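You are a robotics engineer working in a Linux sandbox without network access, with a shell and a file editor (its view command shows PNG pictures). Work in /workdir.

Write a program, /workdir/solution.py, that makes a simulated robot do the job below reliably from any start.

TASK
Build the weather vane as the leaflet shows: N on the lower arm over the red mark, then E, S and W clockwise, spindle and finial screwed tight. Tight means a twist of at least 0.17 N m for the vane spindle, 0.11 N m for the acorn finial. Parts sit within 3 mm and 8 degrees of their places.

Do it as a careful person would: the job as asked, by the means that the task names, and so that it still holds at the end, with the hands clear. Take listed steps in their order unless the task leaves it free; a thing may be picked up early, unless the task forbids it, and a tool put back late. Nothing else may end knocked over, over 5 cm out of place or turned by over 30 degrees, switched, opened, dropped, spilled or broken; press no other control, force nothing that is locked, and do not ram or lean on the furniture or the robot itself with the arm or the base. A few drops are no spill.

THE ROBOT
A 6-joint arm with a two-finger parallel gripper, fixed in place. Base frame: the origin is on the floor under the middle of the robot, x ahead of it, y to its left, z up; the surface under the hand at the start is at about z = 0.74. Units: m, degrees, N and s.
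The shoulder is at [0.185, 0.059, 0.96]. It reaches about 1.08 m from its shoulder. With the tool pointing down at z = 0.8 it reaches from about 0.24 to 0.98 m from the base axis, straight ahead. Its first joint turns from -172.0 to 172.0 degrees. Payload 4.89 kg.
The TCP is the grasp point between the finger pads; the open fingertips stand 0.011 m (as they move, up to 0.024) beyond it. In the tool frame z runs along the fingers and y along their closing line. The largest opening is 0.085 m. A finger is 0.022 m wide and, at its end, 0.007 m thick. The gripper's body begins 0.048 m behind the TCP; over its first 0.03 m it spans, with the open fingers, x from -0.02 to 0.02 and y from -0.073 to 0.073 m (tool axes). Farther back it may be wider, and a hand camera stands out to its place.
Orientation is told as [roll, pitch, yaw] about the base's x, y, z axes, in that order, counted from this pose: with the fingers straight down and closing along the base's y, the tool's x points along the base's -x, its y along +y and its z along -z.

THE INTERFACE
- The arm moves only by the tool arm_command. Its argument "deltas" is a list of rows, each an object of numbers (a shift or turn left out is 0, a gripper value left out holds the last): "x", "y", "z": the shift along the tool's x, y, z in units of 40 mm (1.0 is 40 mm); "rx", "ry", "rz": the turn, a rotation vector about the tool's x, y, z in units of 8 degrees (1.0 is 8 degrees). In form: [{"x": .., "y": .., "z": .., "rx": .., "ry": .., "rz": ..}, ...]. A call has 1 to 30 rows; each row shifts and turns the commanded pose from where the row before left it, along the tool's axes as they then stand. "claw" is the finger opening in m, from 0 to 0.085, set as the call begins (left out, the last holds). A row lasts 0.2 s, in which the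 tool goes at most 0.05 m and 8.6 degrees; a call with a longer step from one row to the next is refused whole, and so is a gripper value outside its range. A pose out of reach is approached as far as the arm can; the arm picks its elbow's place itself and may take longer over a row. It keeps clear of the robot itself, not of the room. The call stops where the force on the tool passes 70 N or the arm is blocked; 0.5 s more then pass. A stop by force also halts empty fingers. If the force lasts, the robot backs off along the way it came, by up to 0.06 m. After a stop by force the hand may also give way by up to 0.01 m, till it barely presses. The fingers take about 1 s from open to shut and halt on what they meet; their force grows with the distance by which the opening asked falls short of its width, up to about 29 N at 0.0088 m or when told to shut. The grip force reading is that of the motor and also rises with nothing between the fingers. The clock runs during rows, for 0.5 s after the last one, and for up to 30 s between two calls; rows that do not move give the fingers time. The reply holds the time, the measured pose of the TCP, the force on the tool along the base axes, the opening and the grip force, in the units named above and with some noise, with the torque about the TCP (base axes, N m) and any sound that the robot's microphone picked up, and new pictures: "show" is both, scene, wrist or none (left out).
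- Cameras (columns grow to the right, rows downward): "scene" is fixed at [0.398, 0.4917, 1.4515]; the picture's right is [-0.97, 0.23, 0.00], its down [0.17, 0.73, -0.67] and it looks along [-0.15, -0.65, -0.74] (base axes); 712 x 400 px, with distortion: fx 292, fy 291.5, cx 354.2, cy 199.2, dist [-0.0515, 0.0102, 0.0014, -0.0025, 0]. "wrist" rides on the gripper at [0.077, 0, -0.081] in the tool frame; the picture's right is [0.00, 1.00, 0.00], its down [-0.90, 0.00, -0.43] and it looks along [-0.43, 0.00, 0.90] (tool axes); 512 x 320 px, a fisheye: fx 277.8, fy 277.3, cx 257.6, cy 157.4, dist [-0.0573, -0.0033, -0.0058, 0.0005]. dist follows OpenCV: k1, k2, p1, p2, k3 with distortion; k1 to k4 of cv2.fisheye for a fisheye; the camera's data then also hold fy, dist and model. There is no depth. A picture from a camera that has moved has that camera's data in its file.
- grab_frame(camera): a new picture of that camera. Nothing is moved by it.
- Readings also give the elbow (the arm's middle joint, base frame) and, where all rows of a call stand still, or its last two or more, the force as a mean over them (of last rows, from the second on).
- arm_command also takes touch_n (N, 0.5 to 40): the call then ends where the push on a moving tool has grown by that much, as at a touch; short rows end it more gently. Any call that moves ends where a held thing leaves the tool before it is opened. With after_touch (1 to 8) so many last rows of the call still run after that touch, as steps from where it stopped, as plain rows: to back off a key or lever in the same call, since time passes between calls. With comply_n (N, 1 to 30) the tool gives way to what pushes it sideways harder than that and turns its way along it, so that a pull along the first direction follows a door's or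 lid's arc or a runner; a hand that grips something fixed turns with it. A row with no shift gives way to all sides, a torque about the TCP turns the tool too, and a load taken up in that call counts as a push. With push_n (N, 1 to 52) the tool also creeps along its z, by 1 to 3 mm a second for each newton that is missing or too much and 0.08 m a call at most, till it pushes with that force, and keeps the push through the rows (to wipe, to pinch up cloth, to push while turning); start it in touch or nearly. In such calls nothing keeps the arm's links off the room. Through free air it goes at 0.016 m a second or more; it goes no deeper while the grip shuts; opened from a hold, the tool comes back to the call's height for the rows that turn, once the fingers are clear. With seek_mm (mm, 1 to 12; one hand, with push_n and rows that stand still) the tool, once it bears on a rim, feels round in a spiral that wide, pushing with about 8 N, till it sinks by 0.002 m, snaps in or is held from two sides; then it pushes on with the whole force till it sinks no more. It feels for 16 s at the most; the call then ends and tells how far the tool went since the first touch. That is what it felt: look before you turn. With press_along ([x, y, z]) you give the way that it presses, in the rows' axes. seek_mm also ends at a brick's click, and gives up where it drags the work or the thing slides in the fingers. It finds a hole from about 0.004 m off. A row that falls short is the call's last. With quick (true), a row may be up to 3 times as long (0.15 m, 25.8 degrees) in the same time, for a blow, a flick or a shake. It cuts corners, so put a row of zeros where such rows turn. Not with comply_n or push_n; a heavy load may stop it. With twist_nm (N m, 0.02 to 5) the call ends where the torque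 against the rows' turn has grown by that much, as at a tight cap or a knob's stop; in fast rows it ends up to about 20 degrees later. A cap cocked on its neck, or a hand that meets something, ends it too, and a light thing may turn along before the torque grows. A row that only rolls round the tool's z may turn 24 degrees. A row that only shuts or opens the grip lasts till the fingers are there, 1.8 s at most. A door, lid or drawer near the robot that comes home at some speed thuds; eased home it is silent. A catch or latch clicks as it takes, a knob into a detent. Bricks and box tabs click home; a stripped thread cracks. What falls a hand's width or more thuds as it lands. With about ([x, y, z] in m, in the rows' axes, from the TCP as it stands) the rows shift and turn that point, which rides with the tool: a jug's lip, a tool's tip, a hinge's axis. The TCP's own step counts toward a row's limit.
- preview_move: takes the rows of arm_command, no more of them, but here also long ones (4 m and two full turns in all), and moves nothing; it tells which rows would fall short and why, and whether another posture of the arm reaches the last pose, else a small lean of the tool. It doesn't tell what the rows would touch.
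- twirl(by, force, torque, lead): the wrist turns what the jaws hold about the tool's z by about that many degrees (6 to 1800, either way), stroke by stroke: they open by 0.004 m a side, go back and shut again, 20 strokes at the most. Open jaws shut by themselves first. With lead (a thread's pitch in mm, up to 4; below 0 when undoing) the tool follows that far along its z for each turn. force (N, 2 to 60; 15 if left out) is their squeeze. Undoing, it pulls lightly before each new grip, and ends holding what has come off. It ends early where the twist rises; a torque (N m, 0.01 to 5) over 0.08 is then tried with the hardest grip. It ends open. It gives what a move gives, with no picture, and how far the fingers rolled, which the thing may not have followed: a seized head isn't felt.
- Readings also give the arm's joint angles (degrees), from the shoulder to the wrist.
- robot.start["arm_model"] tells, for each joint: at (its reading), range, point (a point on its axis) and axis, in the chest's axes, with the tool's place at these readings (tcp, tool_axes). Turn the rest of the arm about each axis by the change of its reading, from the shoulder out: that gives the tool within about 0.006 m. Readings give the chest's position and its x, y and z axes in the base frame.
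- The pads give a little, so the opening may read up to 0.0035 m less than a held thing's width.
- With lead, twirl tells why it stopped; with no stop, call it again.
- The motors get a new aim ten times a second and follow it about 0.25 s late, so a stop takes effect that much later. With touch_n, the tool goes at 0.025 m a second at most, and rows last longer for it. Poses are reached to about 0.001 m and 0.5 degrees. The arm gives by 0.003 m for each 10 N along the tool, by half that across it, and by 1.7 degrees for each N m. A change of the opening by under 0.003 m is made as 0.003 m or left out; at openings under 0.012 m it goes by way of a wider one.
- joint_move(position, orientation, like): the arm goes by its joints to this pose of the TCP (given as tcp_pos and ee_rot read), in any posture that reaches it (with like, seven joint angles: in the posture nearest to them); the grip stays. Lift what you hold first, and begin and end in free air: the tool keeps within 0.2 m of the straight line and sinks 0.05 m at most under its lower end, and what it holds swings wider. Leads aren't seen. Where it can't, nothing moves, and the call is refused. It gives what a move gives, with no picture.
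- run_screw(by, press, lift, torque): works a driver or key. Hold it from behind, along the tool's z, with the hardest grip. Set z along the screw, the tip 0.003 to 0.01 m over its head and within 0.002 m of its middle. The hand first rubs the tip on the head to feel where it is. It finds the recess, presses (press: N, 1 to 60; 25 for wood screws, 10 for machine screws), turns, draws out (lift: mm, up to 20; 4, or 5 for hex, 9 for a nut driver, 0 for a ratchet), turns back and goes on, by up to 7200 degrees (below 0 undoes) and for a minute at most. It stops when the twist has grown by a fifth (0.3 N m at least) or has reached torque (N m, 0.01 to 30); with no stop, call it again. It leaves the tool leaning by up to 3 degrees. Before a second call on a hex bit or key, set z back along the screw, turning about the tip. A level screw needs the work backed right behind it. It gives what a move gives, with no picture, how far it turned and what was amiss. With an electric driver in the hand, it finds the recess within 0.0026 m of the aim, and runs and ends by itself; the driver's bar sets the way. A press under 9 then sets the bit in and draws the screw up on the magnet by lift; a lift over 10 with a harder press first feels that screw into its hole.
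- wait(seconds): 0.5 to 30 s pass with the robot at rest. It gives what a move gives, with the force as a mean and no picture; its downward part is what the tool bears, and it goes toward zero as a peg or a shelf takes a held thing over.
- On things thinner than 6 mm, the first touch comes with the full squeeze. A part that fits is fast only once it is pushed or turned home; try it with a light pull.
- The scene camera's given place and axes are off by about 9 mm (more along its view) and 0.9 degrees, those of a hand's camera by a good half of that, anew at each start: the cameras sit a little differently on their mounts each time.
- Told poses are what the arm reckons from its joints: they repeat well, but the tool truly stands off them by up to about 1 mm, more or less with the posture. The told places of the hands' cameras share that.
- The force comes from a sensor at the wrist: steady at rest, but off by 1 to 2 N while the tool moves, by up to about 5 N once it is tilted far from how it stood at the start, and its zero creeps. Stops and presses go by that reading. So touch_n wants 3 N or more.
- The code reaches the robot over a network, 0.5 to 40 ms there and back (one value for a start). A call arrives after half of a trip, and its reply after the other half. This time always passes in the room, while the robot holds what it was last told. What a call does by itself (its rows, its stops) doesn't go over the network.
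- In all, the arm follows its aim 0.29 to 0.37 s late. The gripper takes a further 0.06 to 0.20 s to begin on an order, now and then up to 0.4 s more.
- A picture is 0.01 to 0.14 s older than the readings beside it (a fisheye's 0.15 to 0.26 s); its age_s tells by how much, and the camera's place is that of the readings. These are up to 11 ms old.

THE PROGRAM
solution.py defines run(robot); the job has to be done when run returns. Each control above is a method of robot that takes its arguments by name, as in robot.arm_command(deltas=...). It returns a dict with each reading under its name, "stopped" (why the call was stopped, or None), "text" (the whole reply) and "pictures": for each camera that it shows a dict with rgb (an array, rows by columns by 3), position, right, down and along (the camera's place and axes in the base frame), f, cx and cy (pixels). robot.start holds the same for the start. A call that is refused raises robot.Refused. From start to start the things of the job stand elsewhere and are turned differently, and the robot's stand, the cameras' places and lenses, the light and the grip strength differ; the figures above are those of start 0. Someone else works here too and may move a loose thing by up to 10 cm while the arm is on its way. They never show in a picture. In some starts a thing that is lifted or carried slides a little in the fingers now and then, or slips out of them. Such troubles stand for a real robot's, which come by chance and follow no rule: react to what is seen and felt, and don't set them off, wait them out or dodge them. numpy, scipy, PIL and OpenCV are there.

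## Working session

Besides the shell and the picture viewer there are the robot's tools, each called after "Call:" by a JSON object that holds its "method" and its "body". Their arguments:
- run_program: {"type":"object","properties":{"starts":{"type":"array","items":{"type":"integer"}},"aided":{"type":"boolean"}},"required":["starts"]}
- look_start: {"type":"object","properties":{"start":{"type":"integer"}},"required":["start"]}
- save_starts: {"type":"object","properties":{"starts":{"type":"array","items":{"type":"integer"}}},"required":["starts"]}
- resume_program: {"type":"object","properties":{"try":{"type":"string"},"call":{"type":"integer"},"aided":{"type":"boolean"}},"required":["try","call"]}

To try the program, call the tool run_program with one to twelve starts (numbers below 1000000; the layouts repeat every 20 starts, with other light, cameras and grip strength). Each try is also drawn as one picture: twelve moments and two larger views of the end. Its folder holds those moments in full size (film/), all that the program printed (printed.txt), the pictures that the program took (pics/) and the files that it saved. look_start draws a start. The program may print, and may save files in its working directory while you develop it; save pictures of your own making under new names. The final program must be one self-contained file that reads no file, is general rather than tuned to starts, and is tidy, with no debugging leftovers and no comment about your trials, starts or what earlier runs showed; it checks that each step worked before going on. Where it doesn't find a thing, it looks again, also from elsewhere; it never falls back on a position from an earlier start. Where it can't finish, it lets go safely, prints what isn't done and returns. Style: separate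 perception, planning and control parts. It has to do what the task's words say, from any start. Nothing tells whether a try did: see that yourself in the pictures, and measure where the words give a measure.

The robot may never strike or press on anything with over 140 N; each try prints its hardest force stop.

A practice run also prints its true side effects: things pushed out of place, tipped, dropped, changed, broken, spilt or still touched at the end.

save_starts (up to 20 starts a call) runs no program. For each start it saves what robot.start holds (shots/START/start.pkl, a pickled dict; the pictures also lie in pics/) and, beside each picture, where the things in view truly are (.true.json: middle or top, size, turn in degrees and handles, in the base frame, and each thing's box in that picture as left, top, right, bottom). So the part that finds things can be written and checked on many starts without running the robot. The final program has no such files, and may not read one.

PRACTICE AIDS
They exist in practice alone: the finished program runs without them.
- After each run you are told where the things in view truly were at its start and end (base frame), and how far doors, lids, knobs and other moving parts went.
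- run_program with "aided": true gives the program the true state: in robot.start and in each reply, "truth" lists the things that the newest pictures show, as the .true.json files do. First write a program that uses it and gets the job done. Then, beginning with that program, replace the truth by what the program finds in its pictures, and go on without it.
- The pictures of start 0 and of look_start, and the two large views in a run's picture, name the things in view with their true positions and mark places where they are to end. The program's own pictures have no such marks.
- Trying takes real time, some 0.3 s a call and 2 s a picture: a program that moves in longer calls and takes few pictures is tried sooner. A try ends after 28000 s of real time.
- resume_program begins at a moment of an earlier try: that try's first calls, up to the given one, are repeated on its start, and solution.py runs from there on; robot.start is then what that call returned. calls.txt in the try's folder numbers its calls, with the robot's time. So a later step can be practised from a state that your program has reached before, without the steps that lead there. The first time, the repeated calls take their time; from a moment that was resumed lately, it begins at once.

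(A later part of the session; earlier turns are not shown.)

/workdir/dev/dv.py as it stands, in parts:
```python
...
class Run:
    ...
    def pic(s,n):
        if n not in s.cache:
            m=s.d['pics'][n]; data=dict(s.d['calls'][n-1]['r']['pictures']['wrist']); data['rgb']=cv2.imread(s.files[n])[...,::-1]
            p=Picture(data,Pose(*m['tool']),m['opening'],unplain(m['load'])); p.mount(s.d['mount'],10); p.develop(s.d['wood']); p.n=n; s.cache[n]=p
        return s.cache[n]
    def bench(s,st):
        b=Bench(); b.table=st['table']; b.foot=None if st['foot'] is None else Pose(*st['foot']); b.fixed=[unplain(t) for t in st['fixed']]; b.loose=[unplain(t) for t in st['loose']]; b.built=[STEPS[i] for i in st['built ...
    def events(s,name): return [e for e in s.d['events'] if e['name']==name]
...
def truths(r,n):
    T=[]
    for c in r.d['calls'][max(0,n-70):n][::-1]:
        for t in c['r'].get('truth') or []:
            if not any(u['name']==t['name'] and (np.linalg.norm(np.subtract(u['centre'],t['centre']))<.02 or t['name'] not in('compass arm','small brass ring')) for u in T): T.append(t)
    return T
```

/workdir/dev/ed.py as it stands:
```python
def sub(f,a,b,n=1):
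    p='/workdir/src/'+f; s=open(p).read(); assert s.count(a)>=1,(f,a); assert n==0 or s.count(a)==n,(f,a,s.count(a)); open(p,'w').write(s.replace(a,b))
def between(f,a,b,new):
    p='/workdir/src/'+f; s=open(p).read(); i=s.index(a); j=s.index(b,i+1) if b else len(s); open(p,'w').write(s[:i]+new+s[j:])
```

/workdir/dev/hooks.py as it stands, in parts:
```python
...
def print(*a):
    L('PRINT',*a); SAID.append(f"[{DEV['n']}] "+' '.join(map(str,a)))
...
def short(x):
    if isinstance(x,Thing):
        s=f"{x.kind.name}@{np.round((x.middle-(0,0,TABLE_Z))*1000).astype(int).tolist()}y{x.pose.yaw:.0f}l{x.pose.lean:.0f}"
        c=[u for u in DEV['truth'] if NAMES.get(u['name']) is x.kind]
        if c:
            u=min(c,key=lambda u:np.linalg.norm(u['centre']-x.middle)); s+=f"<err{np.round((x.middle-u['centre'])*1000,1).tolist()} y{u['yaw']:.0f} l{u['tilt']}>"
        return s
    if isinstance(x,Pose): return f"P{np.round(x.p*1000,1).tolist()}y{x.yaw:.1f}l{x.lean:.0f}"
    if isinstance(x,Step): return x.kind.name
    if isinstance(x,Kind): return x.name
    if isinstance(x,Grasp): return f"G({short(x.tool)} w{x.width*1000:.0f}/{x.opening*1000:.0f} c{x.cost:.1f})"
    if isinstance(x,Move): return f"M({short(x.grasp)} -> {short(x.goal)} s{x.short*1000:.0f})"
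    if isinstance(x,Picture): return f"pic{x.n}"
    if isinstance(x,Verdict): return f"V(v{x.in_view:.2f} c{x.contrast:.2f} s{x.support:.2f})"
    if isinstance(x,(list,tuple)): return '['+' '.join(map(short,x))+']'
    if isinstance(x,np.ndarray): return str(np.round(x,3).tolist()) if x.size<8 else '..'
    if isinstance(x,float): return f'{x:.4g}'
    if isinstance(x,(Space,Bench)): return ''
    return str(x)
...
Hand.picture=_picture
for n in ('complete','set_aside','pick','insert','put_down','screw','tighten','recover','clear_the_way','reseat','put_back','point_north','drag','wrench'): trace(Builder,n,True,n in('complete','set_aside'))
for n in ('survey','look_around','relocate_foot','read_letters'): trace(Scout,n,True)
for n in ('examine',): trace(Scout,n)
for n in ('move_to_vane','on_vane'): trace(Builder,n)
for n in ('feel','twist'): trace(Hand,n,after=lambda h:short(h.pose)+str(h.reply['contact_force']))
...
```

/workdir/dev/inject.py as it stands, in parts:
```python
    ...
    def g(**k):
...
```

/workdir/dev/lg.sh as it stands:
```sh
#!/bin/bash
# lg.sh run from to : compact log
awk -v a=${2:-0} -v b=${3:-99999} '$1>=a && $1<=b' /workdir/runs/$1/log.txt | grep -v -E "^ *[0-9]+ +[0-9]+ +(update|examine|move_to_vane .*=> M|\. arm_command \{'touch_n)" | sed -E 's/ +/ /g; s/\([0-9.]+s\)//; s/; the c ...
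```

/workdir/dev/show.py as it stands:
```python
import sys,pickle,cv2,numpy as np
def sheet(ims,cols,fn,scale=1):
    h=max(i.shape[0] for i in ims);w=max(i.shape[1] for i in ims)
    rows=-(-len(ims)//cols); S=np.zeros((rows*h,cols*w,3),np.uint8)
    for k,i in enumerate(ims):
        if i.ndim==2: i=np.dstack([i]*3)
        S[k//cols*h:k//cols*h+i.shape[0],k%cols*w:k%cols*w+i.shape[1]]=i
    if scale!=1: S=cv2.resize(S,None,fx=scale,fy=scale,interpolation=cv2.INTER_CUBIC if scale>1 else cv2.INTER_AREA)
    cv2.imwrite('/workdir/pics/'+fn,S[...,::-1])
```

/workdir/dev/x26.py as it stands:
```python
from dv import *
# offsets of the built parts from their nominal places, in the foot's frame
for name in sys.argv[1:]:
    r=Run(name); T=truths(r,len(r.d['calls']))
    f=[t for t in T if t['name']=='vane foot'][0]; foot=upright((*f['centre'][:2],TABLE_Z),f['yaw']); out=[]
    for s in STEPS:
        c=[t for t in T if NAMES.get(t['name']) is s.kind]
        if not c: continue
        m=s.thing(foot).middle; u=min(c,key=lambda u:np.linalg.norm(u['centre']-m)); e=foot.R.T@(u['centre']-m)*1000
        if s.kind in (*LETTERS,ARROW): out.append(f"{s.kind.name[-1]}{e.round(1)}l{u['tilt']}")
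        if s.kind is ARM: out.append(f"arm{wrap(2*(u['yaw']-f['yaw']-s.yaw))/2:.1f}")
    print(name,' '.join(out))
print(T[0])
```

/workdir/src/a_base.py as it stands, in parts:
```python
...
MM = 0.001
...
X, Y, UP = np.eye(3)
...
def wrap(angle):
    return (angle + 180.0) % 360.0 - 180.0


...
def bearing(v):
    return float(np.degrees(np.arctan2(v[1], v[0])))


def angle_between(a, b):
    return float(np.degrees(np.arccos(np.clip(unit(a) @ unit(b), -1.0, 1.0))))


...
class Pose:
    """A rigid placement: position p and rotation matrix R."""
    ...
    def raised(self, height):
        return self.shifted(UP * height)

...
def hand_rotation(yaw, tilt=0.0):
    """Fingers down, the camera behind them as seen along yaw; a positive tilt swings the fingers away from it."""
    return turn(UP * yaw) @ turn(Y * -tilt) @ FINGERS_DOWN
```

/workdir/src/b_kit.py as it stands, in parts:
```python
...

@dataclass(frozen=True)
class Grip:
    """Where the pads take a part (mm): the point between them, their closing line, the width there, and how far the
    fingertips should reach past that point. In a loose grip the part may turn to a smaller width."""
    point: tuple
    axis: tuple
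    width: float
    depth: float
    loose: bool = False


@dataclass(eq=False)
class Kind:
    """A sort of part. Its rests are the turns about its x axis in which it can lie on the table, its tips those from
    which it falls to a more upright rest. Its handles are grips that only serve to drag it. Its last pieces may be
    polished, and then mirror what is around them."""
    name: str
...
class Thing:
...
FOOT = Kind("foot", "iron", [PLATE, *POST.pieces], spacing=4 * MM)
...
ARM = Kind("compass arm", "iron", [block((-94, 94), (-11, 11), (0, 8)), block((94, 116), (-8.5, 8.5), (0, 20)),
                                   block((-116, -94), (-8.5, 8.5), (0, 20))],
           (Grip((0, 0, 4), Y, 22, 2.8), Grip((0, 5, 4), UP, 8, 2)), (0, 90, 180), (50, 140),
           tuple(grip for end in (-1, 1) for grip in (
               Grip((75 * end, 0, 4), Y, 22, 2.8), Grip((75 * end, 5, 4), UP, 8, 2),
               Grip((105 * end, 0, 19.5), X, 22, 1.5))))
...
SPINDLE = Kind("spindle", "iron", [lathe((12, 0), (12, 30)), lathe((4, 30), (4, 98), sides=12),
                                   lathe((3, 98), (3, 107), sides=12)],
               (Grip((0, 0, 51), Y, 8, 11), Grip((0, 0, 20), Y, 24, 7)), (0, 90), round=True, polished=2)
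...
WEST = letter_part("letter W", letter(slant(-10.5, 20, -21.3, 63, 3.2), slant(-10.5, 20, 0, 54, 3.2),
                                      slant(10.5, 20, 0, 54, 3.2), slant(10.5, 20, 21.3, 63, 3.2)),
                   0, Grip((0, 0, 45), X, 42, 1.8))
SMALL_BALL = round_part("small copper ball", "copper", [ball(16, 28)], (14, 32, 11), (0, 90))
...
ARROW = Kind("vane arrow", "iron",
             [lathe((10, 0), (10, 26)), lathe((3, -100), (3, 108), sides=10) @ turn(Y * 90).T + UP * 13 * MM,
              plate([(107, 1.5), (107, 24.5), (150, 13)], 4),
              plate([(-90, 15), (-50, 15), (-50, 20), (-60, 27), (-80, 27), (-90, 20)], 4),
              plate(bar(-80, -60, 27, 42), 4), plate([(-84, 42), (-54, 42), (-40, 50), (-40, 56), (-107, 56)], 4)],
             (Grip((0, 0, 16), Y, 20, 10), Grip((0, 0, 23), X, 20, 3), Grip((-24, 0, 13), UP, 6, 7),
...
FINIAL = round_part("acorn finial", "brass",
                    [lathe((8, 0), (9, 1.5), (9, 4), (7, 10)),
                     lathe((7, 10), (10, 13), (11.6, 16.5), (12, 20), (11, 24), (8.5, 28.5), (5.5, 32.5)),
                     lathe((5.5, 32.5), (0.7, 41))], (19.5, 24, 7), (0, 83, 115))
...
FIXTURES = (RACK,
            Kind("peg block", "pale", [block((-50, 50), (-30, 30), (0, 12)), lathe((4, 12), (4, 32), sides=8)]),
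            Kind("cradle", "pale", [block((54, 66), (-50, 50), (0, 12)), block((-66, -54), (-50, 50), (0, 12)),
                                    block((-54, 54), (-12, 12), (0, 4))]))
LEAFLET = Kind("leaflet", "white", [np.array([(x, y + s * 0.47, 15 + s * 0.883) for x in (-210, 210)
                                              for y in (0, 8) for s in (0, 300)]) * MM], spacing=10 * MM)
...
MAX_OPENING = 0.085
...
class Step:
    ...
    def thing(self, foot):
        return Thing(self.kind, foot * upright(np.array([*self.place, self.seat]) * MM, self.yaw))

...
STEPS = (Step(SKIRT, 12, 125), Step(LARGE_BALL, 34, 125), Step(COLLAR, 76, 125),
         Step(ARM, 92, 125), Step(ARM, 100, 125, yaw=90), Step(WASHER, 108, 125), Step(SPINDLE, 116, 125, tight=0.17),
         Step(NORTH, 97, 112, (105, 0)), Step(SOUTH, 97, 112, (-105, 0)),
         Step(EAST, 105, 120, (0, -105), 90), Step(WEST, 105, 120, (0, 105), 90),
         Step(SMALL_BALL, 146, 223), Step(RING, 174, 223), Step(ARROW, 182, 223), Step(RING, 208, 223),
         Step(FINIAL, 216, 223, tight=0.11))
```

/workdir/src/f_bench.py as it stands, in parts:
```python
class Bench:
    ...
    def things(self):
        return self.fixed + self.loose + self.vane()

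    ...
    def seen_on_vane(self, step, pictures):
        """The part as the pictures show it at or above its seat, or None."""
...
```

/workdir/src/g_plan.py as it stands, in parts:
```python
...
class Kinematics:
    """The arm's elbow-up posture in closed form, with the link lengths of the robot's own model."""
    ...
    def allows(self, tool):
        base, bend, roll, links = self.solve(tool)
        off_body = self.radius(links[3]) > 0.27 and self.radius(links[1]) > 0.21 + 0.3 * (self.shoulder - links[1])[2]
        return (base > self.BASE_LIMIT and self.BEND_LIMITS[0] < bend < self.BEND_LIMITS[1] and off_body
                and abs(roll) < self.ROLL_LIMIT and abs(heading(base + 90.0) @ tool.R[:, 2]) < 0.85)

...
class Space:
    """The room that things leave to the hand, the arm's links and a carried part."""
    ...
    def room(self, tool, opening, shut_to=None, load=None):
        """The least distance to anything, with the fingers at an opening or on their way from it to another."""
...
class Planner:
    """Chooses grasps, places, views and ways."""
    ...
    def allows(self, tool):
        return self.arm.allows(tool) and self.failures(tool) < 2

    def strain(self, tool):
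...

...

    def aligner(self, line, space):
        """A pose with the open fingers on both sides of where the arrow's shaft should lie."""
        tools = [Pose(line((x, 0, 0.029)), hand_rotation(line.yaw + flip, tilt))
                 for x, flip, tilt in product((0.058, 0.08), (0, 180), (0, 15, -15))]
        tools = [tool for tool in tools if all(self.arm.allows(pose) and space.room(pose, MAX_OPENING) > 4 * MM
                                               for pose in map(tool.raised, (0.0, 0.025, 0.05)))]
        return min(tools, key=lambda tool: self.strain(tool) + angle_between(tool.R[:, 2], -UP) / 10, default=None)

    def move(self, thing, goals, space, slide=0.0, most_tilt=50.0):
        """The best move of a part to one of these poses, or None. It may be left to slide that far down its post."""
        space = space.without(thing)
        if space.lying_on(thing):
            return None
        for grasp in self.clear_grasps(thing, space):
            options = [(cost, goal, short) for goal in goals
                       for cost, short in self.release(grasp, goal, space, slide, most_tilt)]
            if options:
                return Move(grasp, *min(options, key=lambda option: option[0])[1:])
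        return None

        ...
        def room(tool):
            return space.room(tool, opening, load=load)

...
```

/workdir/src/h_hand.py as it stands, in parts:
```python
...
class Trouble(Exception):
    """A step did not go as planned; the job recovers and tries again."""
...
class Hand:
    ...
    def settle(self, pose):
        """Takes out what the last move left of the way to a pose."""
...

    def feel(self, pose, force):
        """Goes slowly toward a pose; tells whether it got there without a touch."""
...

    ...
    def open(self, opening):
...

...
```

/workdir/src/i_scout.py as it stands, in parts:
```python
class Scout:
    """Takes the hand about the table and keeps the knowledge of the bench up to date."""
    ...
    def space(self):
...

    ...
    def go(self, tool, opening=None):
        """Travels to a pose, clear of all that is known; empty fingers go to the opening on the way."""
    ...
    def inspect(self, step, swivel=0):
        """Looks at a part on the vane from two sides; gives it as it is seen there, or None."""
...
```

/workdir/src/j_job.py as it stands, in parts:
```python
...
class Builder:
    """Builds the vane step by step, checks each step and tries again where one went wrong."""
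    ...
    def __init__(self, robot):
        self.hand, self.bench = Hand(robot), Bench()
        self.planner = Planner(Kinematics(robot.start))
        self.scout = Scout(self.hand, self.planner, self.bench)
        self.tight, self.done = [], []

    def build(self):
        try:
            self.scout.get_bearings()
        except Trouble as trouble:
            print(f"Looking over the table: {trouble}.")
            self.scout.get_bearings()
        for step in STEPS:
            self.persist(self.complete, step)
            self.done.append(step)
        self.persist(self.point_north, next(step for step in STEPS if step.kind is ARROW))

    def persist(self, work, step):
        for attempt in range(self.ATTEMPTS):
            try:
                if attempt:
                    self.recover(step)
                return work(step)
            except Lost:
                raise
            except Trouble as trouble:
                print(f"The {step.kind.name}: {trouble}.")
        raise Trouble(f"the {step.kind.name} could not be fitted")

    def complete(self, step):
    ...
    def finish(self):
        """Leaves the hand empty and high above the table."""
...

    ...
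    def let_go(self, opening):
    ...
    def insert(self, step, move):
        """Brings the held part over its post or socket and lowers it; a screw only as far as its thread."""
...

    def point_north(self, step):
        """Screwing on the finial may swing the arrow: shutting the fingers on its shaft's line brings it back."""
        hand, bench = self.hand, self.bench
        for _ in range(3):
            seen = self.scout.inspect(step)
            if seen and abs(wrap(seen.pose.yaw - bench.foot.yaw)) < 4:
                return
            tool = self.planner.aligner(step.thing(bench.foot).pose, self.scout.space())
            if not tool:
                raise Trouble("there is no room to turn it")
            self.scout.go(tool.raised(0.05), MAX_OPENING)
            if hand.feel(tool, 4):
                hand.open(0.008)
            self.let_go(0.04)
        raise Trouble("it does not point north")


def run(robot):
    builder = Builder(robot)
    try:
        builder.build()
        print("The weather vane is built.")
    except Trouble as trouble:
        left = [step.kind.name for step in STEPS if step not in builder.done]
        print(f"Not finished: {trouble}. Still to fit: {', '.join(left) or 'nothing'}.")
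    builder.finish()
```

View /workdir/pics/a.png

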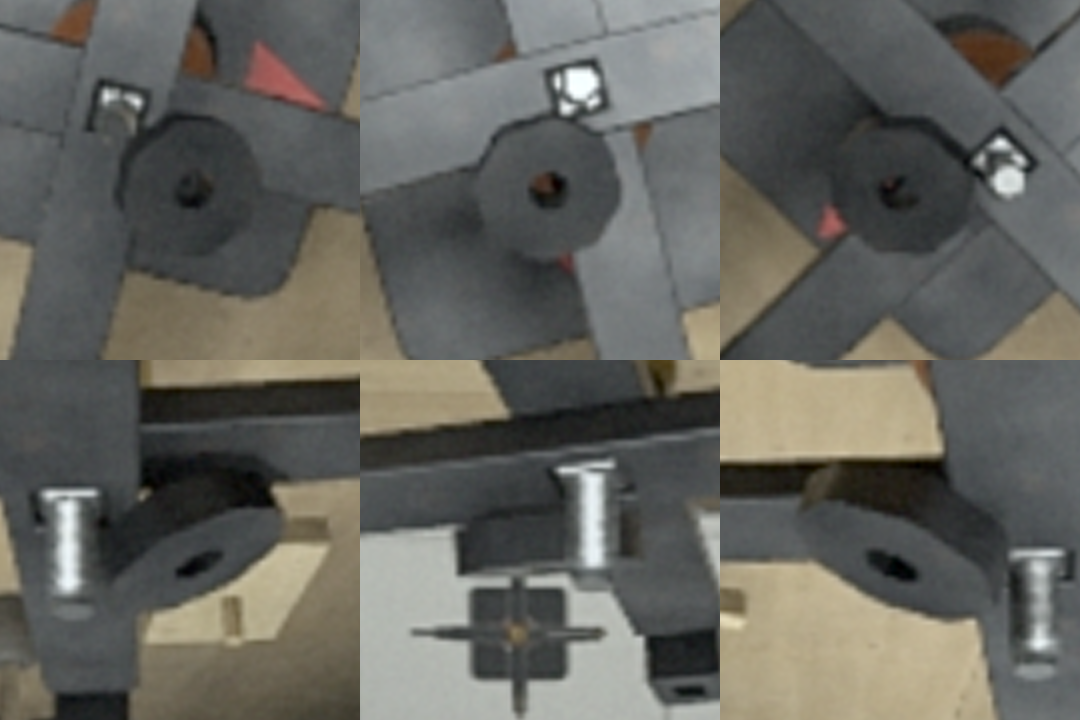

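```bash
cd /workdir/dev && ./lg.sh 025_start6 345 400 190; echo; ./lg.sh 025_start28 120 135 190;  ./lg.sh 025_start28 440 560 190 | grep -v -E "track_foot|feel|last_look"
```

```text
 345 934 twist [0.595, -0.295, 0.739] => 0.1859 P[587.5, -287.4, 890.2]y135.0l145[-0.7, 1.2, 0.5] 
 346 934 twist [0.595, -0.295, 0.739] => 0.1069 P[587.9, -286.5, 890.3]y130.5l145[-2.1, 1.4, 0.1] 
 347 935 twist [0.595, -0.295, 0.739] => 0.1346 P[588.5, -286.1, 890.6]y126.1l145[-3.6, 0.9, 2.1] 
 348 936 twist [0.595, -0.295, 0.739] => 0.344 P[589.0, -285.6, 890.7]y122.6l145[-2.5, 1.4, 2.6] 
 349 937 twist [0.595, -0.295, 0.739] => 0.4163 P[589.8, -285.2, 890.8]y118.8l145[-1.4, 1.3, 2.2] 
 350 938 twist [0.595, -0.295, 0.739] => 0.3608 P[590.5, -284.8, 890.6]y114.1l145[-5.1, -0.2, 1.7] 
 352 942 complete letter N
 356 948 found letter N@[738, -23, 40]y-135l0<err[-0.5, 0.9, 0.5] y-135 l0>
 356 948 pick letter N@[738, -23, 40]y-135l0<err[-0.5, 0.9, 0.5] y-135 l0> G(P[735.6, -25.9, 809.1]y-135.1l180 w6/24 c0.2)
 358 953 last_look letter N@[738, -23, 40]y-135l0<err[-0.5, 0.9, 0.5] y-135 l0> pic358 => P[0.4, 5.7, 0.0]y-0.5l0 
 360 957 feel P[735.7, -26.6, 809.1]y-135.6l180 5 => True P[735.8, -26.3, 808.9]y-135.9l180[0.0, 0.5, 0.0] 
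 361 959 . {'claw': 0.0} [0.7359, -0.0263, 0.8089] w 0.006 F [0.2, 0.5, 0.3] 
 362 961 insert letter N M(G(P[735.6, -25.9, 809.1]y-135.1l180 w6/24 c0.2) -> P[521.0, -369.0, 836.2]y-134.9l0 s0)
 365 971 track_foot [pic365] => True [foot@[596, -294, 62]y-135l0<err[1.4, 1.3, -1.3] y-135 l0>] 
 367 974 feel P[517.9, -371.1, 894.8]y-134.9l180 4 => False P[517.2, -370.9, 918.8]y-134.9l180[-0.8, -0.7, -0.1] 
 368 992 . {'push_n': 6, 'seek_mm': 4} [0.5127, -0.371, 0.9167] w 0.006 F [1.6, -2.4, 5.1] the tool went since the first touch: [-0.0045, -0.0002, -0.0018]
 369 993 feel P[512.7, -371.0, 894.8]y-135.0l179 4 => False P[512.7, -370.7, 916.9]y-135.0l180[0.8, -2.5, -0.8] 
 370 1010 . {'push_n': 6, 'seek_mm': 4} [0.5125, -0.3724, 0.9158] w 0.006 F [-1.4, -3.5, 5.8] the tool went since the first touch: [-0.0002, -0.0014, -0.001]
 373 1013 track_foot [pic373] => True [foot@[597, -293, 62]y-135l0<err[1.9, 1.7, -1.3] y-135 l0>] 
 375 1016 feel P[520.2, -371.1, 894.8]y-134.5l180 4 => False P[519.8, -370.8, 930.5]y-135.0l180[0.2, 0.1, -0.1] 
 376 1033 . {'push_n': 6, 'seek_mm': 4} [0.5191, -0.3711, 0.9297] w 0.006 F [-0.2, 1.2, 4.5] the tool went since the first touch: [-0.0004, -0.0004, -0.0009]
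 379 1035 track_foot [pic379] => True [foot@[597, -294, 62]y-135l0<err[1.8, 1.2, -1.3] y-135 l0>] 
 381 1038 feel P[519.4, -371.4, 894.8]y-134.9l180 4 => False P[519.4, -371.4, 929.6]y-134.9l180[0.0, 0.5, 0.3] 
 382 1055 . {'push_n': 6, 'seek_mm': 4} [0.5189, -0.3714, 0.9292] w 0.006 F [0.1, -0.8, 4.0] the tool went since the first touch: [-0.0005, 0.0, -0.0003]
 383 1056 PRINT The letter N: it would not go home.
 383 1056 recover letter N
 383 1056 put_back
 383 1056 put_down M(G(P[518.8, -371.0, 933.6]y-134.8l180 w6/24 c0.0) -> P[739.2, -23.6, 749.0]y-135.4l0 s0)
 387 1068 feel P[736.9, -27.7, 807.6]y-135.3l180 4 => False P[736.9, -27.7, 841.2]y-135.3l180[0.3, 0.3, -0.3] 
 388 1078 . {'push_n': 6, 'seek_mm': 4} [0.7339, -0.0317, 0.8276] w 0.006 F [-0.9, 1.4, 0.4] the tool went since the first touch: [-0.0026, -0.004, -0.0136] | it sank and bears again, or is 
 390 1082 complete letter N
 394 1090 found letter N@[739, -25, 40]y-134l0<err[-0.3, 0.3, 0.5] y-135 l0>
 394 1090 pick letter N@[739, -25, 40]y-134l0<err[-0.3, 0.3, 0.5] y-135 l0> G(P[735.9, -27.6, 809.1]y-134.4l180 w6/24 c0.2)
 396 1095 last_look letter N@[739, -25, 40]y-134l0<err[-0.3, 0.3, 0.5] y-135 l0> pic396 => P[0.0, 7.2, -0.0]y-0.6l0 
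 398 1099 feel P[735.6, -28.2, 809.1]y-135.0l180 5 => True P[735.7, -27.8, 808.7]y-134.7l180[0.3, 0.7, -0.3] 
 399 1101 . {'claw': 0.0} [0.7357, -0.0278, 0.8088] w 0.006 F [0.2, 0.6, -0.2] 
 400 1103 insert letter N M(G(P[735.9, -27.6, 809.1]y-134.4l180 w6/24 c0.2) -> P[522.5, -368.0, 836.2]y-135.0l0 s0)

 121 276 found wide brass collar@[470, -333, 8]y2l0<err[0.7, -0.2, -0.5] y-25 l0>
 121 276 pick wide brass collar@[470, -333, 8]y2l0<err[0.7, -0.2, -0.5] y-25 l0> G(P[469.7, -333.2, 765.1]y121.9l180 w29/47 c0.0)
 123 280 last_look wide brass collar@[470, -333, 8]y2l0<err[0.7, -0.2, -0.5] y-25 l0> pic123 => P[-0.1, -0.2, -0.0]y0.0l0 
 125 284 feel P[469.6, -333.4, 765.1]y121.9l180 5 => True P[469.3, -333.1, 764.8]y121.7l180[0.0, 0.7, 0.0] 
 126 286 . {'claw': 0.0} [0.4693, -0.3331, 0.7648] w 0.0 F [-0.5, 0.4, 0.3] 
 128 290 PRINT The wide brass collar: the fingers shut to 0 mm, not to 29 mm.
 128 290 recover wide brass collar
 130 294 look_around [0.47, -0.334, 0.826]
 441 1192 . {'claw': 0.0} [0.7127, -0.1299, 0.809] w 0.006 F [-0.3, 0.9, -0.7] 
 442 1195 insert letter W M(G(P[712.4, -129.1, 809.1]y-140.2l180 w6/24 c0.2) -> P[490.5, -441.6, 844.8]y-162.5l0 s0)
 443 1198 INJECT DROP letter W [0.6849, -0.1986, 1.014]
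 444 1200 . {'claw': 0.0195} [0.685, -0.1984, 1.014] w 0.02 F [-0.1, 0.9, -0.5] heard: thud, thud
 445 1201 . {'claw': 0.0} [0.685, -0.1984, 1.014] w 0.0 F [-0.4, 1.1, -0.5] 
 445 1201 PRINT The letter W: the letter W left the fingers.
 445 1201 recover letter W
 447 1204 look_around [0.685, -0.198, 1.014]
 453 1217 found letter W@[896, -176, 3]y-90l90<err[1.4, -1.0, 0.0] y90 l90>
 453 1217 complete letter W
 457 1227 found cradle@[902, -222, 6]y-141l0
 457 1227 found letter W@[896, -176, 3]y-90l90<err[1.1, -0.8, -0.0] y90 l90>
 457 1227 move_to_vane letter W@[896, -176, 3]y-90l90<err[1.1, -0.8, -0.0] y90 l90> letter W => None 
 457 1227 set_aside letter W@[896, -176, 3]y-90l90<err[1.1, -0.8, -0.0] y90 l90>
 457 1227 pick letter W@[896, -176, 3]y-90l90<err[1.1, -0.8, -0.0] y90 l90> G(P[882.6, -175.9, 763.2]y-179.7l180 w42/60 c7.6)
 464 1242 . {'claw': 0.0} [0.8822, -0.1756, 0.7637] w 0.0455 F [0.0, 0.8, -0.2] 
 466 1245 PRINT The letter W: the fingers shut to 46 mm, not to 42 mm.
 466 1245 recover letter W
 468 1248 look_around [0.882, -0.177, 0.823]
 474 1260 complete letter W
 478 1270 found letter W@[896, -176, 3]y-89l90<err[1.1, -1.1, -0.0] y91 l90>
 478 1270 move_to_vane letter W@[896, -176, 3]y-89l90<err[1.1, -1.1, -0.0] y91 l90> letter W => None 
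 478 1270 set_aside letter W@[896, -176, 3]y-89l90<err[1.1, -1.1, -0.0] y91 l90>
 478 1270 pick letter W@[896, -176, 3]y-89l90<err[1.1, -1.1, -0.0] y91 l90> G(P[882.6, -176.3, 763.2]y0.7l180 w42/60 c8.1)
 485 1289 . {'claw': 0.0} [0.8821, -0.1759, 0.7631] w 0.0455 F [-0.9, 0.5, -0.4] 
 487 1293 PRINT The letter W: the fingers shut to 46 mm, not to 42 mm.
 487 1293 recover letter W
 489 1296 look_around [0.883, -0.176, 0.823]
 495 1308 complete letter W
 499 1318 found letter W@[896, -176, 3]y91l90<err[1.1, -1.0, -0.0] y91 l90>
 499 1318 move_to_vane letter W@[896, -176, 3]y91l90<err[1.1, -1.0, -0.0] y91 l90> letter W => None 
 499 1318 set_aside letter W@[896, -176, 3]y91l90<err[1.1, -1.0, -0.0] y91 l90>
 499 1318 pick letter W@[896, -176, 3]y91l90<err[1.1, -1.0, -0.0] y91 l90> G(P[878.3, -176.3, 764.7]y-179.0l170 w42/60 c10.1)
 506 1336 . {'claw': 0.0} [0.8792, -0.1768, 0.771] w 0.0 F [-1.8, -0.8, 9.8] 
 508 1341 PRINT The letter W: the fingers shut to 0 mm, not to 42 mm.
 508 1341 recover letter W
 510 1344 look_around [0.882, -0.176, 0.818]
 516 1355 complete letter W
 520 1365 found letter W@[897, -177, 3]y-89l90<err[0.9, -0.6, -0.0] y91 l90>
 520 1365 move_to_vane letter W@[897, -177, 3]y-89l90<err[0.9, -0.6, -0.0] y91 l90> letter W => None 
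 520 1365 set_aside letter W@[897, -177, 3]y-89l90<err[0.9, -0.6, -0.0] y91 l90>
 520 1365 pick letter W@[897, -177, 3]y-89l90<err[0.9, -0.6, -0.0] y91 l90> G(P[887.7, -176.8, 764.7]y-178.8l170 w42/60 c10.6)
 526 1378 . {'claw': 0.0} [0.8869, -0.1774, 0.7654] w 0.0423 F [-0.7, 1.6, 0.5] 
 527 1381 put_down M(G(P[887.7, -176.8, 764.7]y-178.8l170 w42/60 c10.6) -> P[802.9, -289.1, 743.0]y-133.8l90 s0)
 535 1398 found letter W@[781, -268, 3]y47l90<err[1.0, -1.2, -0.0] y47 l90>
 535 1398 pick letter W@[781, -268, 3]y47l90<err[1.0, -1.2, -0.0] y47 l90> G(P[765.5, -253.5, 764.5]y-43.4l135 w42/60 c13.5)
 540 1410 . {'claw': 0.0} [0.7656, -0.2539, 0.7643] w 0.0423 F [0.0, 4.3, 0.9] 
 541 1412 . {} [0.7654, -0.2538, 0.7837] w 0.0087 F [-0.1, 4.2, 0.6] the held thing left the tool
 541 1412 PRINT The letter W: the letter W left the fingers.
 541 1412 recover letter W
 543 1415 look_around [0.765, -0.254, 0.784]
 550 1432 found letter W@[778, -262, 3]y-134l90<err[1.1, -1.2, -0.0] y45 l90>
 550 1432 complete letter W
 554 1442 found letter W@[778, -262, 3]y-135l90<err[0.8, -1.0, 0.0] y45 l90>
 554 1442 move_to_vane letter W@[778, -262, 3]y-135l90<err[0.8, -1.0, 0.0] y45 l90> letter W => None 
 554 1442 set_aside letter W@[778, -262, 3]y-135l90<err[0.8, -1.0, 0.0] y45 l90>
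 554 1442 pick letter W@[778, -262, 3]y-135l90<err[0.8, -1.0, 0.0] y45 l90> G(P[762.6, -247.0, 764.5]y-44.7l135 w42/60 c13.5)
 560 1456 . {'claw': 0.0} [0.7627, -0.2475, 0.7648] w 0.0421 F [-0.4, 4.4, 3.0] 
```

```bash
cd /workdir/dev && export OMP_NUM_THREADS=1 && cat > x29.py <<'EOF'
from dv import *
for name in sys.argv[1:]:
    r=Run(name); T=truths(r,len(r.d['calls'])); g=lambda n:np.array([t for t in T if t['name']==n][0]['centre'])
    f=[t for t in T if t['name']=='vane foot'][0]
    lower=bearing(g('north letter')-g('south letter')); upper=bearing(g('west letter')-g('east letter'))
    out=[f"true {wrap(lower-f['yaw']):+.1f} {wrap(upper-90-f['yaw']):+.1f} |"]
    E=r.events('seen_on_vane')
    for e in [E[-1]]+[e for e in E if e['args'][0] in (11,)][-1:]:
        b=r.bench(e['state']); P=[r.pic(n) for n in e['args'][1]]
        out.append(f"foot {wrap(b.foot.yaw-f['yaw']):+.1f}")
        for s,true in ((STEPS[3],lower),(STEPS[4],upper)):
            seen=b.seen_on_vane(s,P); out.append(f"{wrap(seen.pose.yaw-true):+.1f}" if seen else 'none')
        out.append('|')
    print(name,' '.join(out))
EOF
python x29.py 025_start0 025_start6 025_start29 025_start39 025_start21 025_start28 025_start22 023_start4 023_start7 023_start13 023_start14 023_start15 023_start5 023_start3
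```

```text
025_start0 true +0.1 -0.3 | foot -0.4 -0.0 -0.2 | foot -0.8 +0.3 -0.2 |
025_start6 true +0.0 -0.8 | foot -0.0 -0.6 -0.2 | foot +0.5 -0.3 -0.1 |
025_start29 true +1.0 +0.4 | foot +0.2 +0.0 -0.2 | foot +0.5 +0.0 none |
025_start39 true -1.6 -2.5 | foot +0.2 -0.1 -0.2 | foot +0.3 +0.0 none |
025_start21 true -1.7 -2.0 | foot -0.4 -0.1 -0.1 | foot -0.3 -0.2 -0.2 |
025_start28 true -0.0 -1.0 | foot +0.5 -0.5 -0.2 | foot +0.7 -0.6 -0.2 |
025_start22 true -1.6 -2.3 | foot -0.0 -0.1 +0.0 | foot -0.0 -0.2 -0.1 |
023_start4 true -0.1 -0.8 | foot +0.4 -0.1 +0.1 | foot -0.0 -0.1 none |
023_start7 true -0.5 -0.9 | foot -0.3 -0.0 -0.2 | foot -0.2 -0.0 none |
023_start13 true -1.7 -2.3 | foot -0.3 +0.1 +0.1 | foot +0.1 +0.1 -0.3 |
023_start14 true -1.1 -2.1 | foot -0.2 +0.0 +0.3 | foot -0.3 none +0.3 |
023_start15 true -0.3 -0.3 | foot -0.2 -0.1 -0.3 | foot -0.2 -0.3 -0.3 |
023_start5 true +0.3 -0.1 | foot +0.6 +0.2 -0.0 | foot +0.5 +0.2 +0.0 |
023_start3 true -0.2 -0.5 | foot +0.4 -0.1 +0.1 | foot +0.2 -0.2 -0.0 |
```

```bash
cd /workdir && export OMP_NUM_THREADS=1 && python - <<'EOF'
import sys; sys.path.insert(0,'dev')
from ed import *
sub('b_kit.py','Grip((0, 0, 45), X, 42, 1.8)','Grip((0, 0, 45), X, 44, 1.8)')
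open('src/b_kit.py','a').write('''

@dataclass(frozen=True)
class Play:
    """A kind of part that can turn on the vane, and the turn that is left alone. To set it straight, the TCP goes to
    one of the spots and the fingers close to the opening (mm)."""
    kind: Kind
    allowed: float
    spots: tuple
    opening: float


ARM_PLAY = Play(ARM, 0.7, ((-105, 0, 34), (105, 0, 34)), 16)
ARROW_PLAY = Play(ARROW, 3.0, ((58, 0, 29), (80, 0, 29)), 8)
STRAIGHTEN_AFTER = {SPINDLE: ARM_PLAY, WEST: ARM_PLAY, FINIAL: ARROW_PLAY}
''')
between('g_plan.py','    def aligner','    def move(','''    def aligner(self, play, seat, space):
        """A pose with the open fingers on both sides of where a part should lie, or None."""
        tools = [Pose(seat(np.array(spot) * MM), hand_rotation(seat.yaw + flip, tilt))
                 for spot, flip, tilt in product(play.spots, (0, 180), (0, 15, -15))]
        tools = [tool for tool in tools if all(self.allows(pose) and space.room(pose, MAX_OPENING) > 4 * MM
                                               for pose in map(tool.raised, (0.0, 0.025, 0.05)))]
        return min(tools, key=lambda tool: self.strain(tool) + angle_between(tool.R[:, 2], -UP) / 10, default=None)

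''')
between('j_job.py','    def point_north','def run(','''    def straighten(self, play):
        """Screwing drags the arms round on their square and swings the arrow; tells whether they are set straight."""
        for _ in range(7):
            try:
                step = next((s for s in STEPS if s.kind is play.kind and self.turn_of(s) > play.allowed), None)
                if not step:
                    return True
                self.pinch(step, play)
            except Trouble as trouble:
                print(f"Setting the {play.kind.name} straight: {trouble}.")
        return False

    def turn_of(self, step):
        seen = self.scout.inspect(step) or self.scout.inspect(step, 40)
        return abs(wrap(seen.pose.yaw - step.thing(self.bench.foot).pose.yaw)) if seen else np.inf

    def pinch(self, step, play):
        """Closes the fingers where a part should lie, which brings it there."""
        hand, tool = self.hand, self.planner.aligner(play, step.thing(self.bench.foot).pose, self.scout.space())
        if not tool:
            raise Trouble("there is no room for the fingers")
        self.scout.go(tool.raised(0.05), MAX_OPENING)
        try:
            if hand.feel(tool, 4):
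                hand.settle(tool)
                hand.open(play.opening * MM)
        finally:
            self.let_go(max(hand.opening, 0.04))


''')
between('j_job.py','            self.done.append(step)','    def persist','''            self.done.append(step)
            if play := STRAIGHTEN_AFTER.get(step.kind):
                self.straight[play.kind] = self.straighten(play)

    def left_to_do(self):
        return [f"fit the {step.kind.name}" for step in STEPS if step not in self.done] \\
            + [f"set the {kind.name} straight" for kind, straight in self.straight.items() if not straight]

''')
sub('j_job.py','self.tight, self.done = [], []','self.tight, self.done, self.straight = [], [], {}')
sub('j_job.py','self.persist(self.complete, step)','self.persist(step)')
sub('j_job.py','def persist(self, work, step):','def persist(self, step):')
sub('j_job.py','return work(step)','return self.complete(step)')
between('j_job.py','def run(',None,'''def run(robot):
    builder = Builder(robot)
    try:
        builder.build()
    except Trouble as trouble:
        print(f"Stopped: {trouble}.")
    builder.finish()
    left = builder.left_to_do()
    print(f"Not done: {', '.join(left)}." if left else "The weather vane is built.")
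''')
s=open('dev/hooks.py').read()
s=s.replace("'point_north',","'straighten','pinch',").replace("for n in ('move_to_vane','on_vane')","for n in ('move_to_vane','on_vane','turn_of')").replace("    if isinstance(x,Kind): return x.name","    if isinstance(x,Kind): return x.name\n    if isinstance(x,Play): return x.kind.name")
open('dev/hooks.py','w').write(s)
EOF
python --version; cat > dev/x30.py <<'EOF'
from dv import *
for name in sys.argv[1:]:
    r=Run(name); P=Planner(Kinematics(r.d['start'])); out=[]
    for e in r.events('complete'):
        if e['args'][0] in (7,11):
            b=r.bench(e['state']); S=Space(P.arm,b.things())
            for s in STEPS[3:5]:
                t=P.aligner(ARM_PLAY,s.thing(b.foot).pose,S); out.append('none' if t is None else f"{180-t.lean:.0f}/{S.room(t,MAX_OPENING)*1000:.0f}")
    print(name,' '.join(out))
EOF
cd dev; python x30.py 025_start0 025_start6 025_start29 025_start39 025_start21 025_start28 025_start22 023_start4 023_start7 023_start13 023_start14 023_start15 023_start5 023_start3 023_start18 021_start12 021_start17 022_start16
cat > mkresume.py <<'EOF'
# mkresume.py RUN STEP : dev/resume.py continues a run from the start of that step's complete()
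from dv import *
import base64
r=Run(sys.argv[1]); e=[e for e in r.events('complete') if e['args'][0]==int(sys.argv[2])][0]
blob=base64.b64encode(pickle.dumps(dict(state=e['state'],mount=r.d['mount'],wood=r.d['wood'],start=r.d['start']))).decode()
open('/workdir/dev/resume.py','w').write(f'''

import base64
RES=pickle.loads(base64.b64decode("{blob}"))
_K=Kinematics.__init__
Kinematics.__init__=lambda s,start:_K(s,RES['start'])
def _gb(self):
    K={{k.name:k for k in [s.kind for s in STEPS]+[FOOT,LEAFLET,*FIXTURES]}}; un=lambda t:Thing(K[t[0]],Pose(t[1],t[2])); st=RES['state']; b=self.bench
    b.table=st['table']; b.foot=Pose(*st['foot']); b.fixed=[un(t) for t in st['fixed']]; b.loose=[un(t) for t in st['loose']]; b.built=[STEPS[i] for i in st['built']]; b.facing=st['facing']
    self.mount_error=RES['mount']; self.wood=RES['wood']
Scout.get_bearings=_gb
_p=Builder.persist
def _persist(self,step):
    i=STEPS.index(step)
    if i>={sys.argv[3] if len(sys.argv)>3 else 99}: raise Trouble('dev end')
    if i>={int(sys.argv[2])}: _p(self,step)
Builder.persist=_persist
_st=Builder.straighten
Builder.straighten=lambda s,play:_st(s,play) if len(s.done)>={int(sys.argv[2])} else True
''')
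print('resume at call',e['n'])
EOF
python mkresume.py 025_start39 7 11; cd ..; ./build.sh hooks resume
```

```text
Python 3.13.15
025_start0 0/34 0/34 0/14 0/14
025_start6 0/34 0/34 0/34 0/34 0/14 0/14
025_start29 0/34 0/34 0/14 0/14
025_start39 0/34 0/34 0/14 0/14
025_start21 0/34 0/34 0/14 0/14
025_start28 0/34 0/34 0/14 0/14
025_start22 0/34 0/34 0/14 0/14
023_start4 0/34 0/34 0/14 0/14
023_start7 0/34 0/34 0/14 0/14
023_start13 0/34 0/34 0/14 0/14
023_start14 0/34 0/34 0/14 0/14
023_start15 0/34 0/34 0/14 0/14
023_start5 0/34 0/34 0/14 0/14
023_start3 0/34 0/34 0/14 0/14
023_start18 0/34 0/34 0/14 0/14
021_start12 0/34 0/34 0/14 0/14
021_start17 0/34 0/34 0/14 0/14
resume at call 309
2345 solution.pyTraceback (most recent call last):
  File "/workdir/dev/x30.py", line 3, in <module>
    r=Run(name); P=Planner(Kinematics(r.d['start'])); out=[]
  File "/workdir/dev/dv.py", line 45, in __init__
    s.d=pickle.load(open(s.dir+'/log.pkl','rb')); s.cache={}
                    ~~~~^^^^^^^^^^^^^^^^^^^^^^^
FileNotFoundError: [Errno 2] No such file or directory: '/workdir/runs/022_start16/log.pkl'
```

Call:
{"method": "resume_program", "body": {"try": "025_start39", "call": 309, "aided": true}}

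```text
start 39: the program ran to its end; ended at 1157 s after 144 calls; force stops 0; side effects: none; picture: runs/026_start39/film.png
truly, at the start (base frame, m): vane foot middle [0.349, -0.337, 0.803], turned 136.0 degrees; iron skirt middle [0.288, -0.468, 0.751], turned 48.0 degrees; large copper ball middle [0.506, -0.392, 0.761], turned -180.0 degrees; wide brass collar middle [0.42, -0.538, 0.748], turned -141.0 degrees; compass arm middle [0.491, -0.077, 0.75], turned 49.0 degrees; compass arm middle [0.839, -0.219, 0.75], turned -134.0 degrees; iron washer middle [0.191, -0.524, 0.744], turned 71.0 degrees; small copper ball middle [0.152, -0.456, 0.754], turned -38.0 degrees; small brass ring middle [0.374, -0.737, 0.744], turned 92.0 degrees; vane arrow middle [0.28, -0.713, 0.768], turned 137.0 degrees; small brass ring middle [0.221, -0.744, 0.744], turned -87.0 degrees; east letter middle [0.644, -0.038, 0.78], turned -115.0 degrees; north letter middle [0.614, -0.102, 0.78], turned -115.0 degrees; west letter middle [0.584, -0.165, 0.78], turned -115.0 degrees; south letter middle [0.555, -0.229, 0.78], turned -115.0 degrees; vane spindle middle [0.123, -0.53, 0.794], turned -122.0 degrees
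truly, at the end (base frame, m): vane foot middle [0.349, -0.337, 0.803], turned 136.0 degrees; iron skirt middle [0.349, -0.337, 0.763], turned 52.0 degrees; large copper ball middle [0.349, -0.337, 0.795], turned 159.0 degrees; compass arm middle [0.349, -0.337, 0.842], turned -44.0 degrees; compass arm middle [0.349, -0.337, 0.85], turned 45.0 degrees; iron washer middle [0.349, -0.338, 0.852], turned 120.0 degrees; small copper ball middle [0.152, -0.456, 0.754], turned -38.0 degrees; small brass ring middle [0.374, -0.737, 0.744], turned 92.0 degrees; vane arrow middle [0.28, -0.713, 0.768], turned 137.0 degrees; small brass ring middle [0.221, -0.744, 0.744], turned -87.0 degrees; east letter middle [0.423, -0.263, 0.876], turned -136.0 degrees; north letter middle [0.273, -0.264, 0.868], turned 135.0 degrees; west letter middle [0.274, -0.412, 0.876], turned -135.0 degrees; south letter middle [0.425, -0.411, 0.868], turned 135.0 degrees; vane spindle middle [0.349, -0.337, 0.909], turned -118.0 degrees; acorn finial middle [0.297, -0.59, 0.752], turned 162.0 degrees
built 11 calls 144 pics 38 1092s; [143] Stopped: dev end. / [144] Not done: fit the small copper ball, fit the small brass ring, fit the vane arrow, fit the small brass ring, fit the acorn finial.
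```

```bash
cd /workdir/dev && export OMP_NUM_THREADS=1 && ./lg.sh 026_start39 0 999 170 | grep -E "straighten|pinch|turn_of|feel|track_foot|PRINT|complete|seek" | cut -c1-150 | head -70; python x26.py 026_start39
```

```text
 0 0 straighten compass arm
 4 853 track_foot [pic2 pic4] => True [foot@[349, -337, 62]y136l0<err[-0.4, -0.4, -0.6] y136 l0>] 
 4 853 turn_of compass arm => 1.342 
 4 853 pinch compass arm compass arm
 6 860 feel P[273.3, -264.1, 865.9]y135.8l180 4 => True P[273.8, -263.5, 865.4]y135.8l180[-0.3, -0.4, 0.7] 
 17 877 track_foot [pic15 pic17] => True [foot@[349, -337, 62]y136l0<err[-0.4, -0.3, -0.6] y136 l0>] 
 17 877 turn_of compass arm => 0.5027 
 21 883 track_foot [pic19 pic21] => True [foot@[349, -338, 62]y136l0<err[0.3, -0.8, -0.6] y136 l0>] 
 21 883 turn_of compass arm => 1.572 
 21 883 pinch compass arm compass arm
 23 892 feel P[422.4, -262.4, 873.9]y45.9l180 4 => True P[422.3, -262.5, 873.2]y45.9l180[0.2, 0.3, 0.4] 
 31 904 track_foot [pic29 pic31] => True [foot@[349, -338, 62]y136l0<err[-0.5, -0.7, -0.6] y136 l0>] 
 31 904 turn_of compass arm => 0.503 
 35 910 track_foot [pic33 pic35] => True [foot@[349, -338, 62]y136l0<err[0.2, -0.9, -0.6] y136 l0>] 
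 35 910 turn_of compass arm => 0.2884 
 35 910 complete letter N
 43 927 feel P[613.0, -105.4, 809.1]y-114.7l180 5 => True P[613.2, -105.9, 809.4]y-114.3l180[-0.5, 0.6, 0.5] 
 48 939 track_foot [pic48] => True [foot@[350, -338, 62]y136l0<err[0.8, -1.2, -0.6] y136 l0>] 
 52 944 feel P[271.2, -262.2, 895.5]y136.1l180 4 => False P[270.7, -262.0, 909.9]y136.1l180[-0.1, -0.3, -0.3] 
 53 952 . {'push_n': 6, 'seek_mm': 4} [0.2684, -0.2626, 0.8977] w 0.006 F [-0.4, -0.3, 1.1] the tool went since the first touch: [-0.0025, -0.0007, 0.
 54 953 feel P[268.4, -262.6, 895.5]y135.7l179 4 => False P[268.4, -262.6, 897.7]y135.7l179[-0.3, -0.1, 1.2] 
 60 964 track_foot [pic58 pic60] => True [foot@[348, -338, 62]y136l0<err[-0.7, -0.8, -0.6] y136 l0>] 
 60 964 complete letter S
 68 981 feel P[555.6, -228.3, 809.1]y65.2l180 5 => True P[555.1, -228.5, 809.2]y65.4l180[-0.6, 0.3, 1.4] 
 72 990 track_foot [pic72] => True [foot@[349, -337, 62]y136l0<err[-0.4, 0.3, -0.6] y136 l0>] 
 77 996 feel P[424.2, -409.7, 895.5]y-44.4l180 4 => False P[425.1, -409.8, 909.6]y-44.3l180[2.3, -0.7, -0.3] 
 78 1016 . {'push_n': 6, 'seek_mm': 4} [0.4264, -0.4075, 0.8959] w 0.006 F [3.4, 0.8, 4.8] the tool went since the first touch: [0.0019, 0.0026, -0.00
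 84 1027 track_foot [pic82 pic84] => True [foot@[349, -337, 62]y136l0<err[0.1, -0.4, -0.6] y136 l0>] 
 84 1027 complete letter E
 92 1043 feel P[644.8, -38.2, 809.1]y-115.1l180 5 => True P[644.8, -38.3, 810.1]y-115.0l180[-0.3, 0.9, 1.7] 
 97 1052 track_foot [pic97] => True [foot@[349, -337, 62]y136l0<err[-0.1, -0.3, -0.6] y136 l0>] 
 100 1056 feel P[422.0, -262.0, 903.5]y-134.4l180 4 => False P[422.2, -262.0, 920.0]y-134.4l180[-1.0, -0.5, 1.4] 
 101 1061 . {'push_n': 6, 'seek_mm': 4} [0.4212, -0.2608, 0.9053] w 0.006 F [0.2, 0.8, 1.9] the tool went since the first touch: [-0.0013, 0.0012, -0.
 107 1073 track_foot [pic105 pic107] => True [foot@[349, -338, 62]y136l0<err[0.0, -0.9, -0.6] y136 l0>] 
 107 1073 complete letter W
 115 1089 feel P[584.9, -164.6, 809.1]y65.3l180 5 => True P[585.2, -164.0, 809.6]y65.2l180[0.3, 0.2, 0.9] 
 124 1105 track_foot [pic124] => True [foot@[349, -337, 62]y136l0<err[0.1, -0.3, -0.6] y136 l0>] 
 128 1110 feel P[276.4, -412.7, 903.5]y45.9l180 4 => False P[276.7, -412.8, 917.5]y45.9l180[0.2, 0.1, 0.2] 
 129 1129 . {'push_n': 6, 'seek_mm': 4} [0.2759, -0.4108, 0.9031] w 0.0056 F [3.1, 0.6, 5.0] the tool went since the first touch: [-0.0006, 0.0022, -0
 135 1139 track_foot [pic133 pic135] => True [foot@[350, -338, 62]y136l0<err[0.5, -0.8, -0.6] y136 l0>] 
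 135 1139 straighten compass arm
 139 1148 track_foot [pic137 pic139] => True [foot@[349, -338, 62]y136l0<err[-0.2, -0.8, -0.6] y136 l0>] 
 139 1148 turn_of compass arm => 0.2065 
 143 1155 track_foot [pic141 pic143] => True [foot@[349, -338, 62]y136l0<err[0.2, -0.8, -0.6] y136 l0>] 
 143 1155 turn_of compass arm => 0.5346 
 143 1155 PRINT Stopped: dev end.
 144 1157 PRINT Not done: fit the small copper ball, fit the small brass ring, fit the vane arrow, fit the small brass ring, fit the acorn finial.
026_start39 arm0.0 arm-90.0 N[ 0.4  0.3 -0.5]l0 S[-1.1  0.4 -0.5]l0 E[-1.8  0.4 -0.5]l0 W[ 1.9  1.  -0.5]l0 w[-233.1  318.4 -182. ]l0
{'name': 'vane foot', 'centre': [0.349, -0.337, 0.803], 'size': [0.136, 0.136, 0.126], 'yaw': 136.0, 'tilt': 0, 'foot_top_z': [0.74, 0.865]}
```

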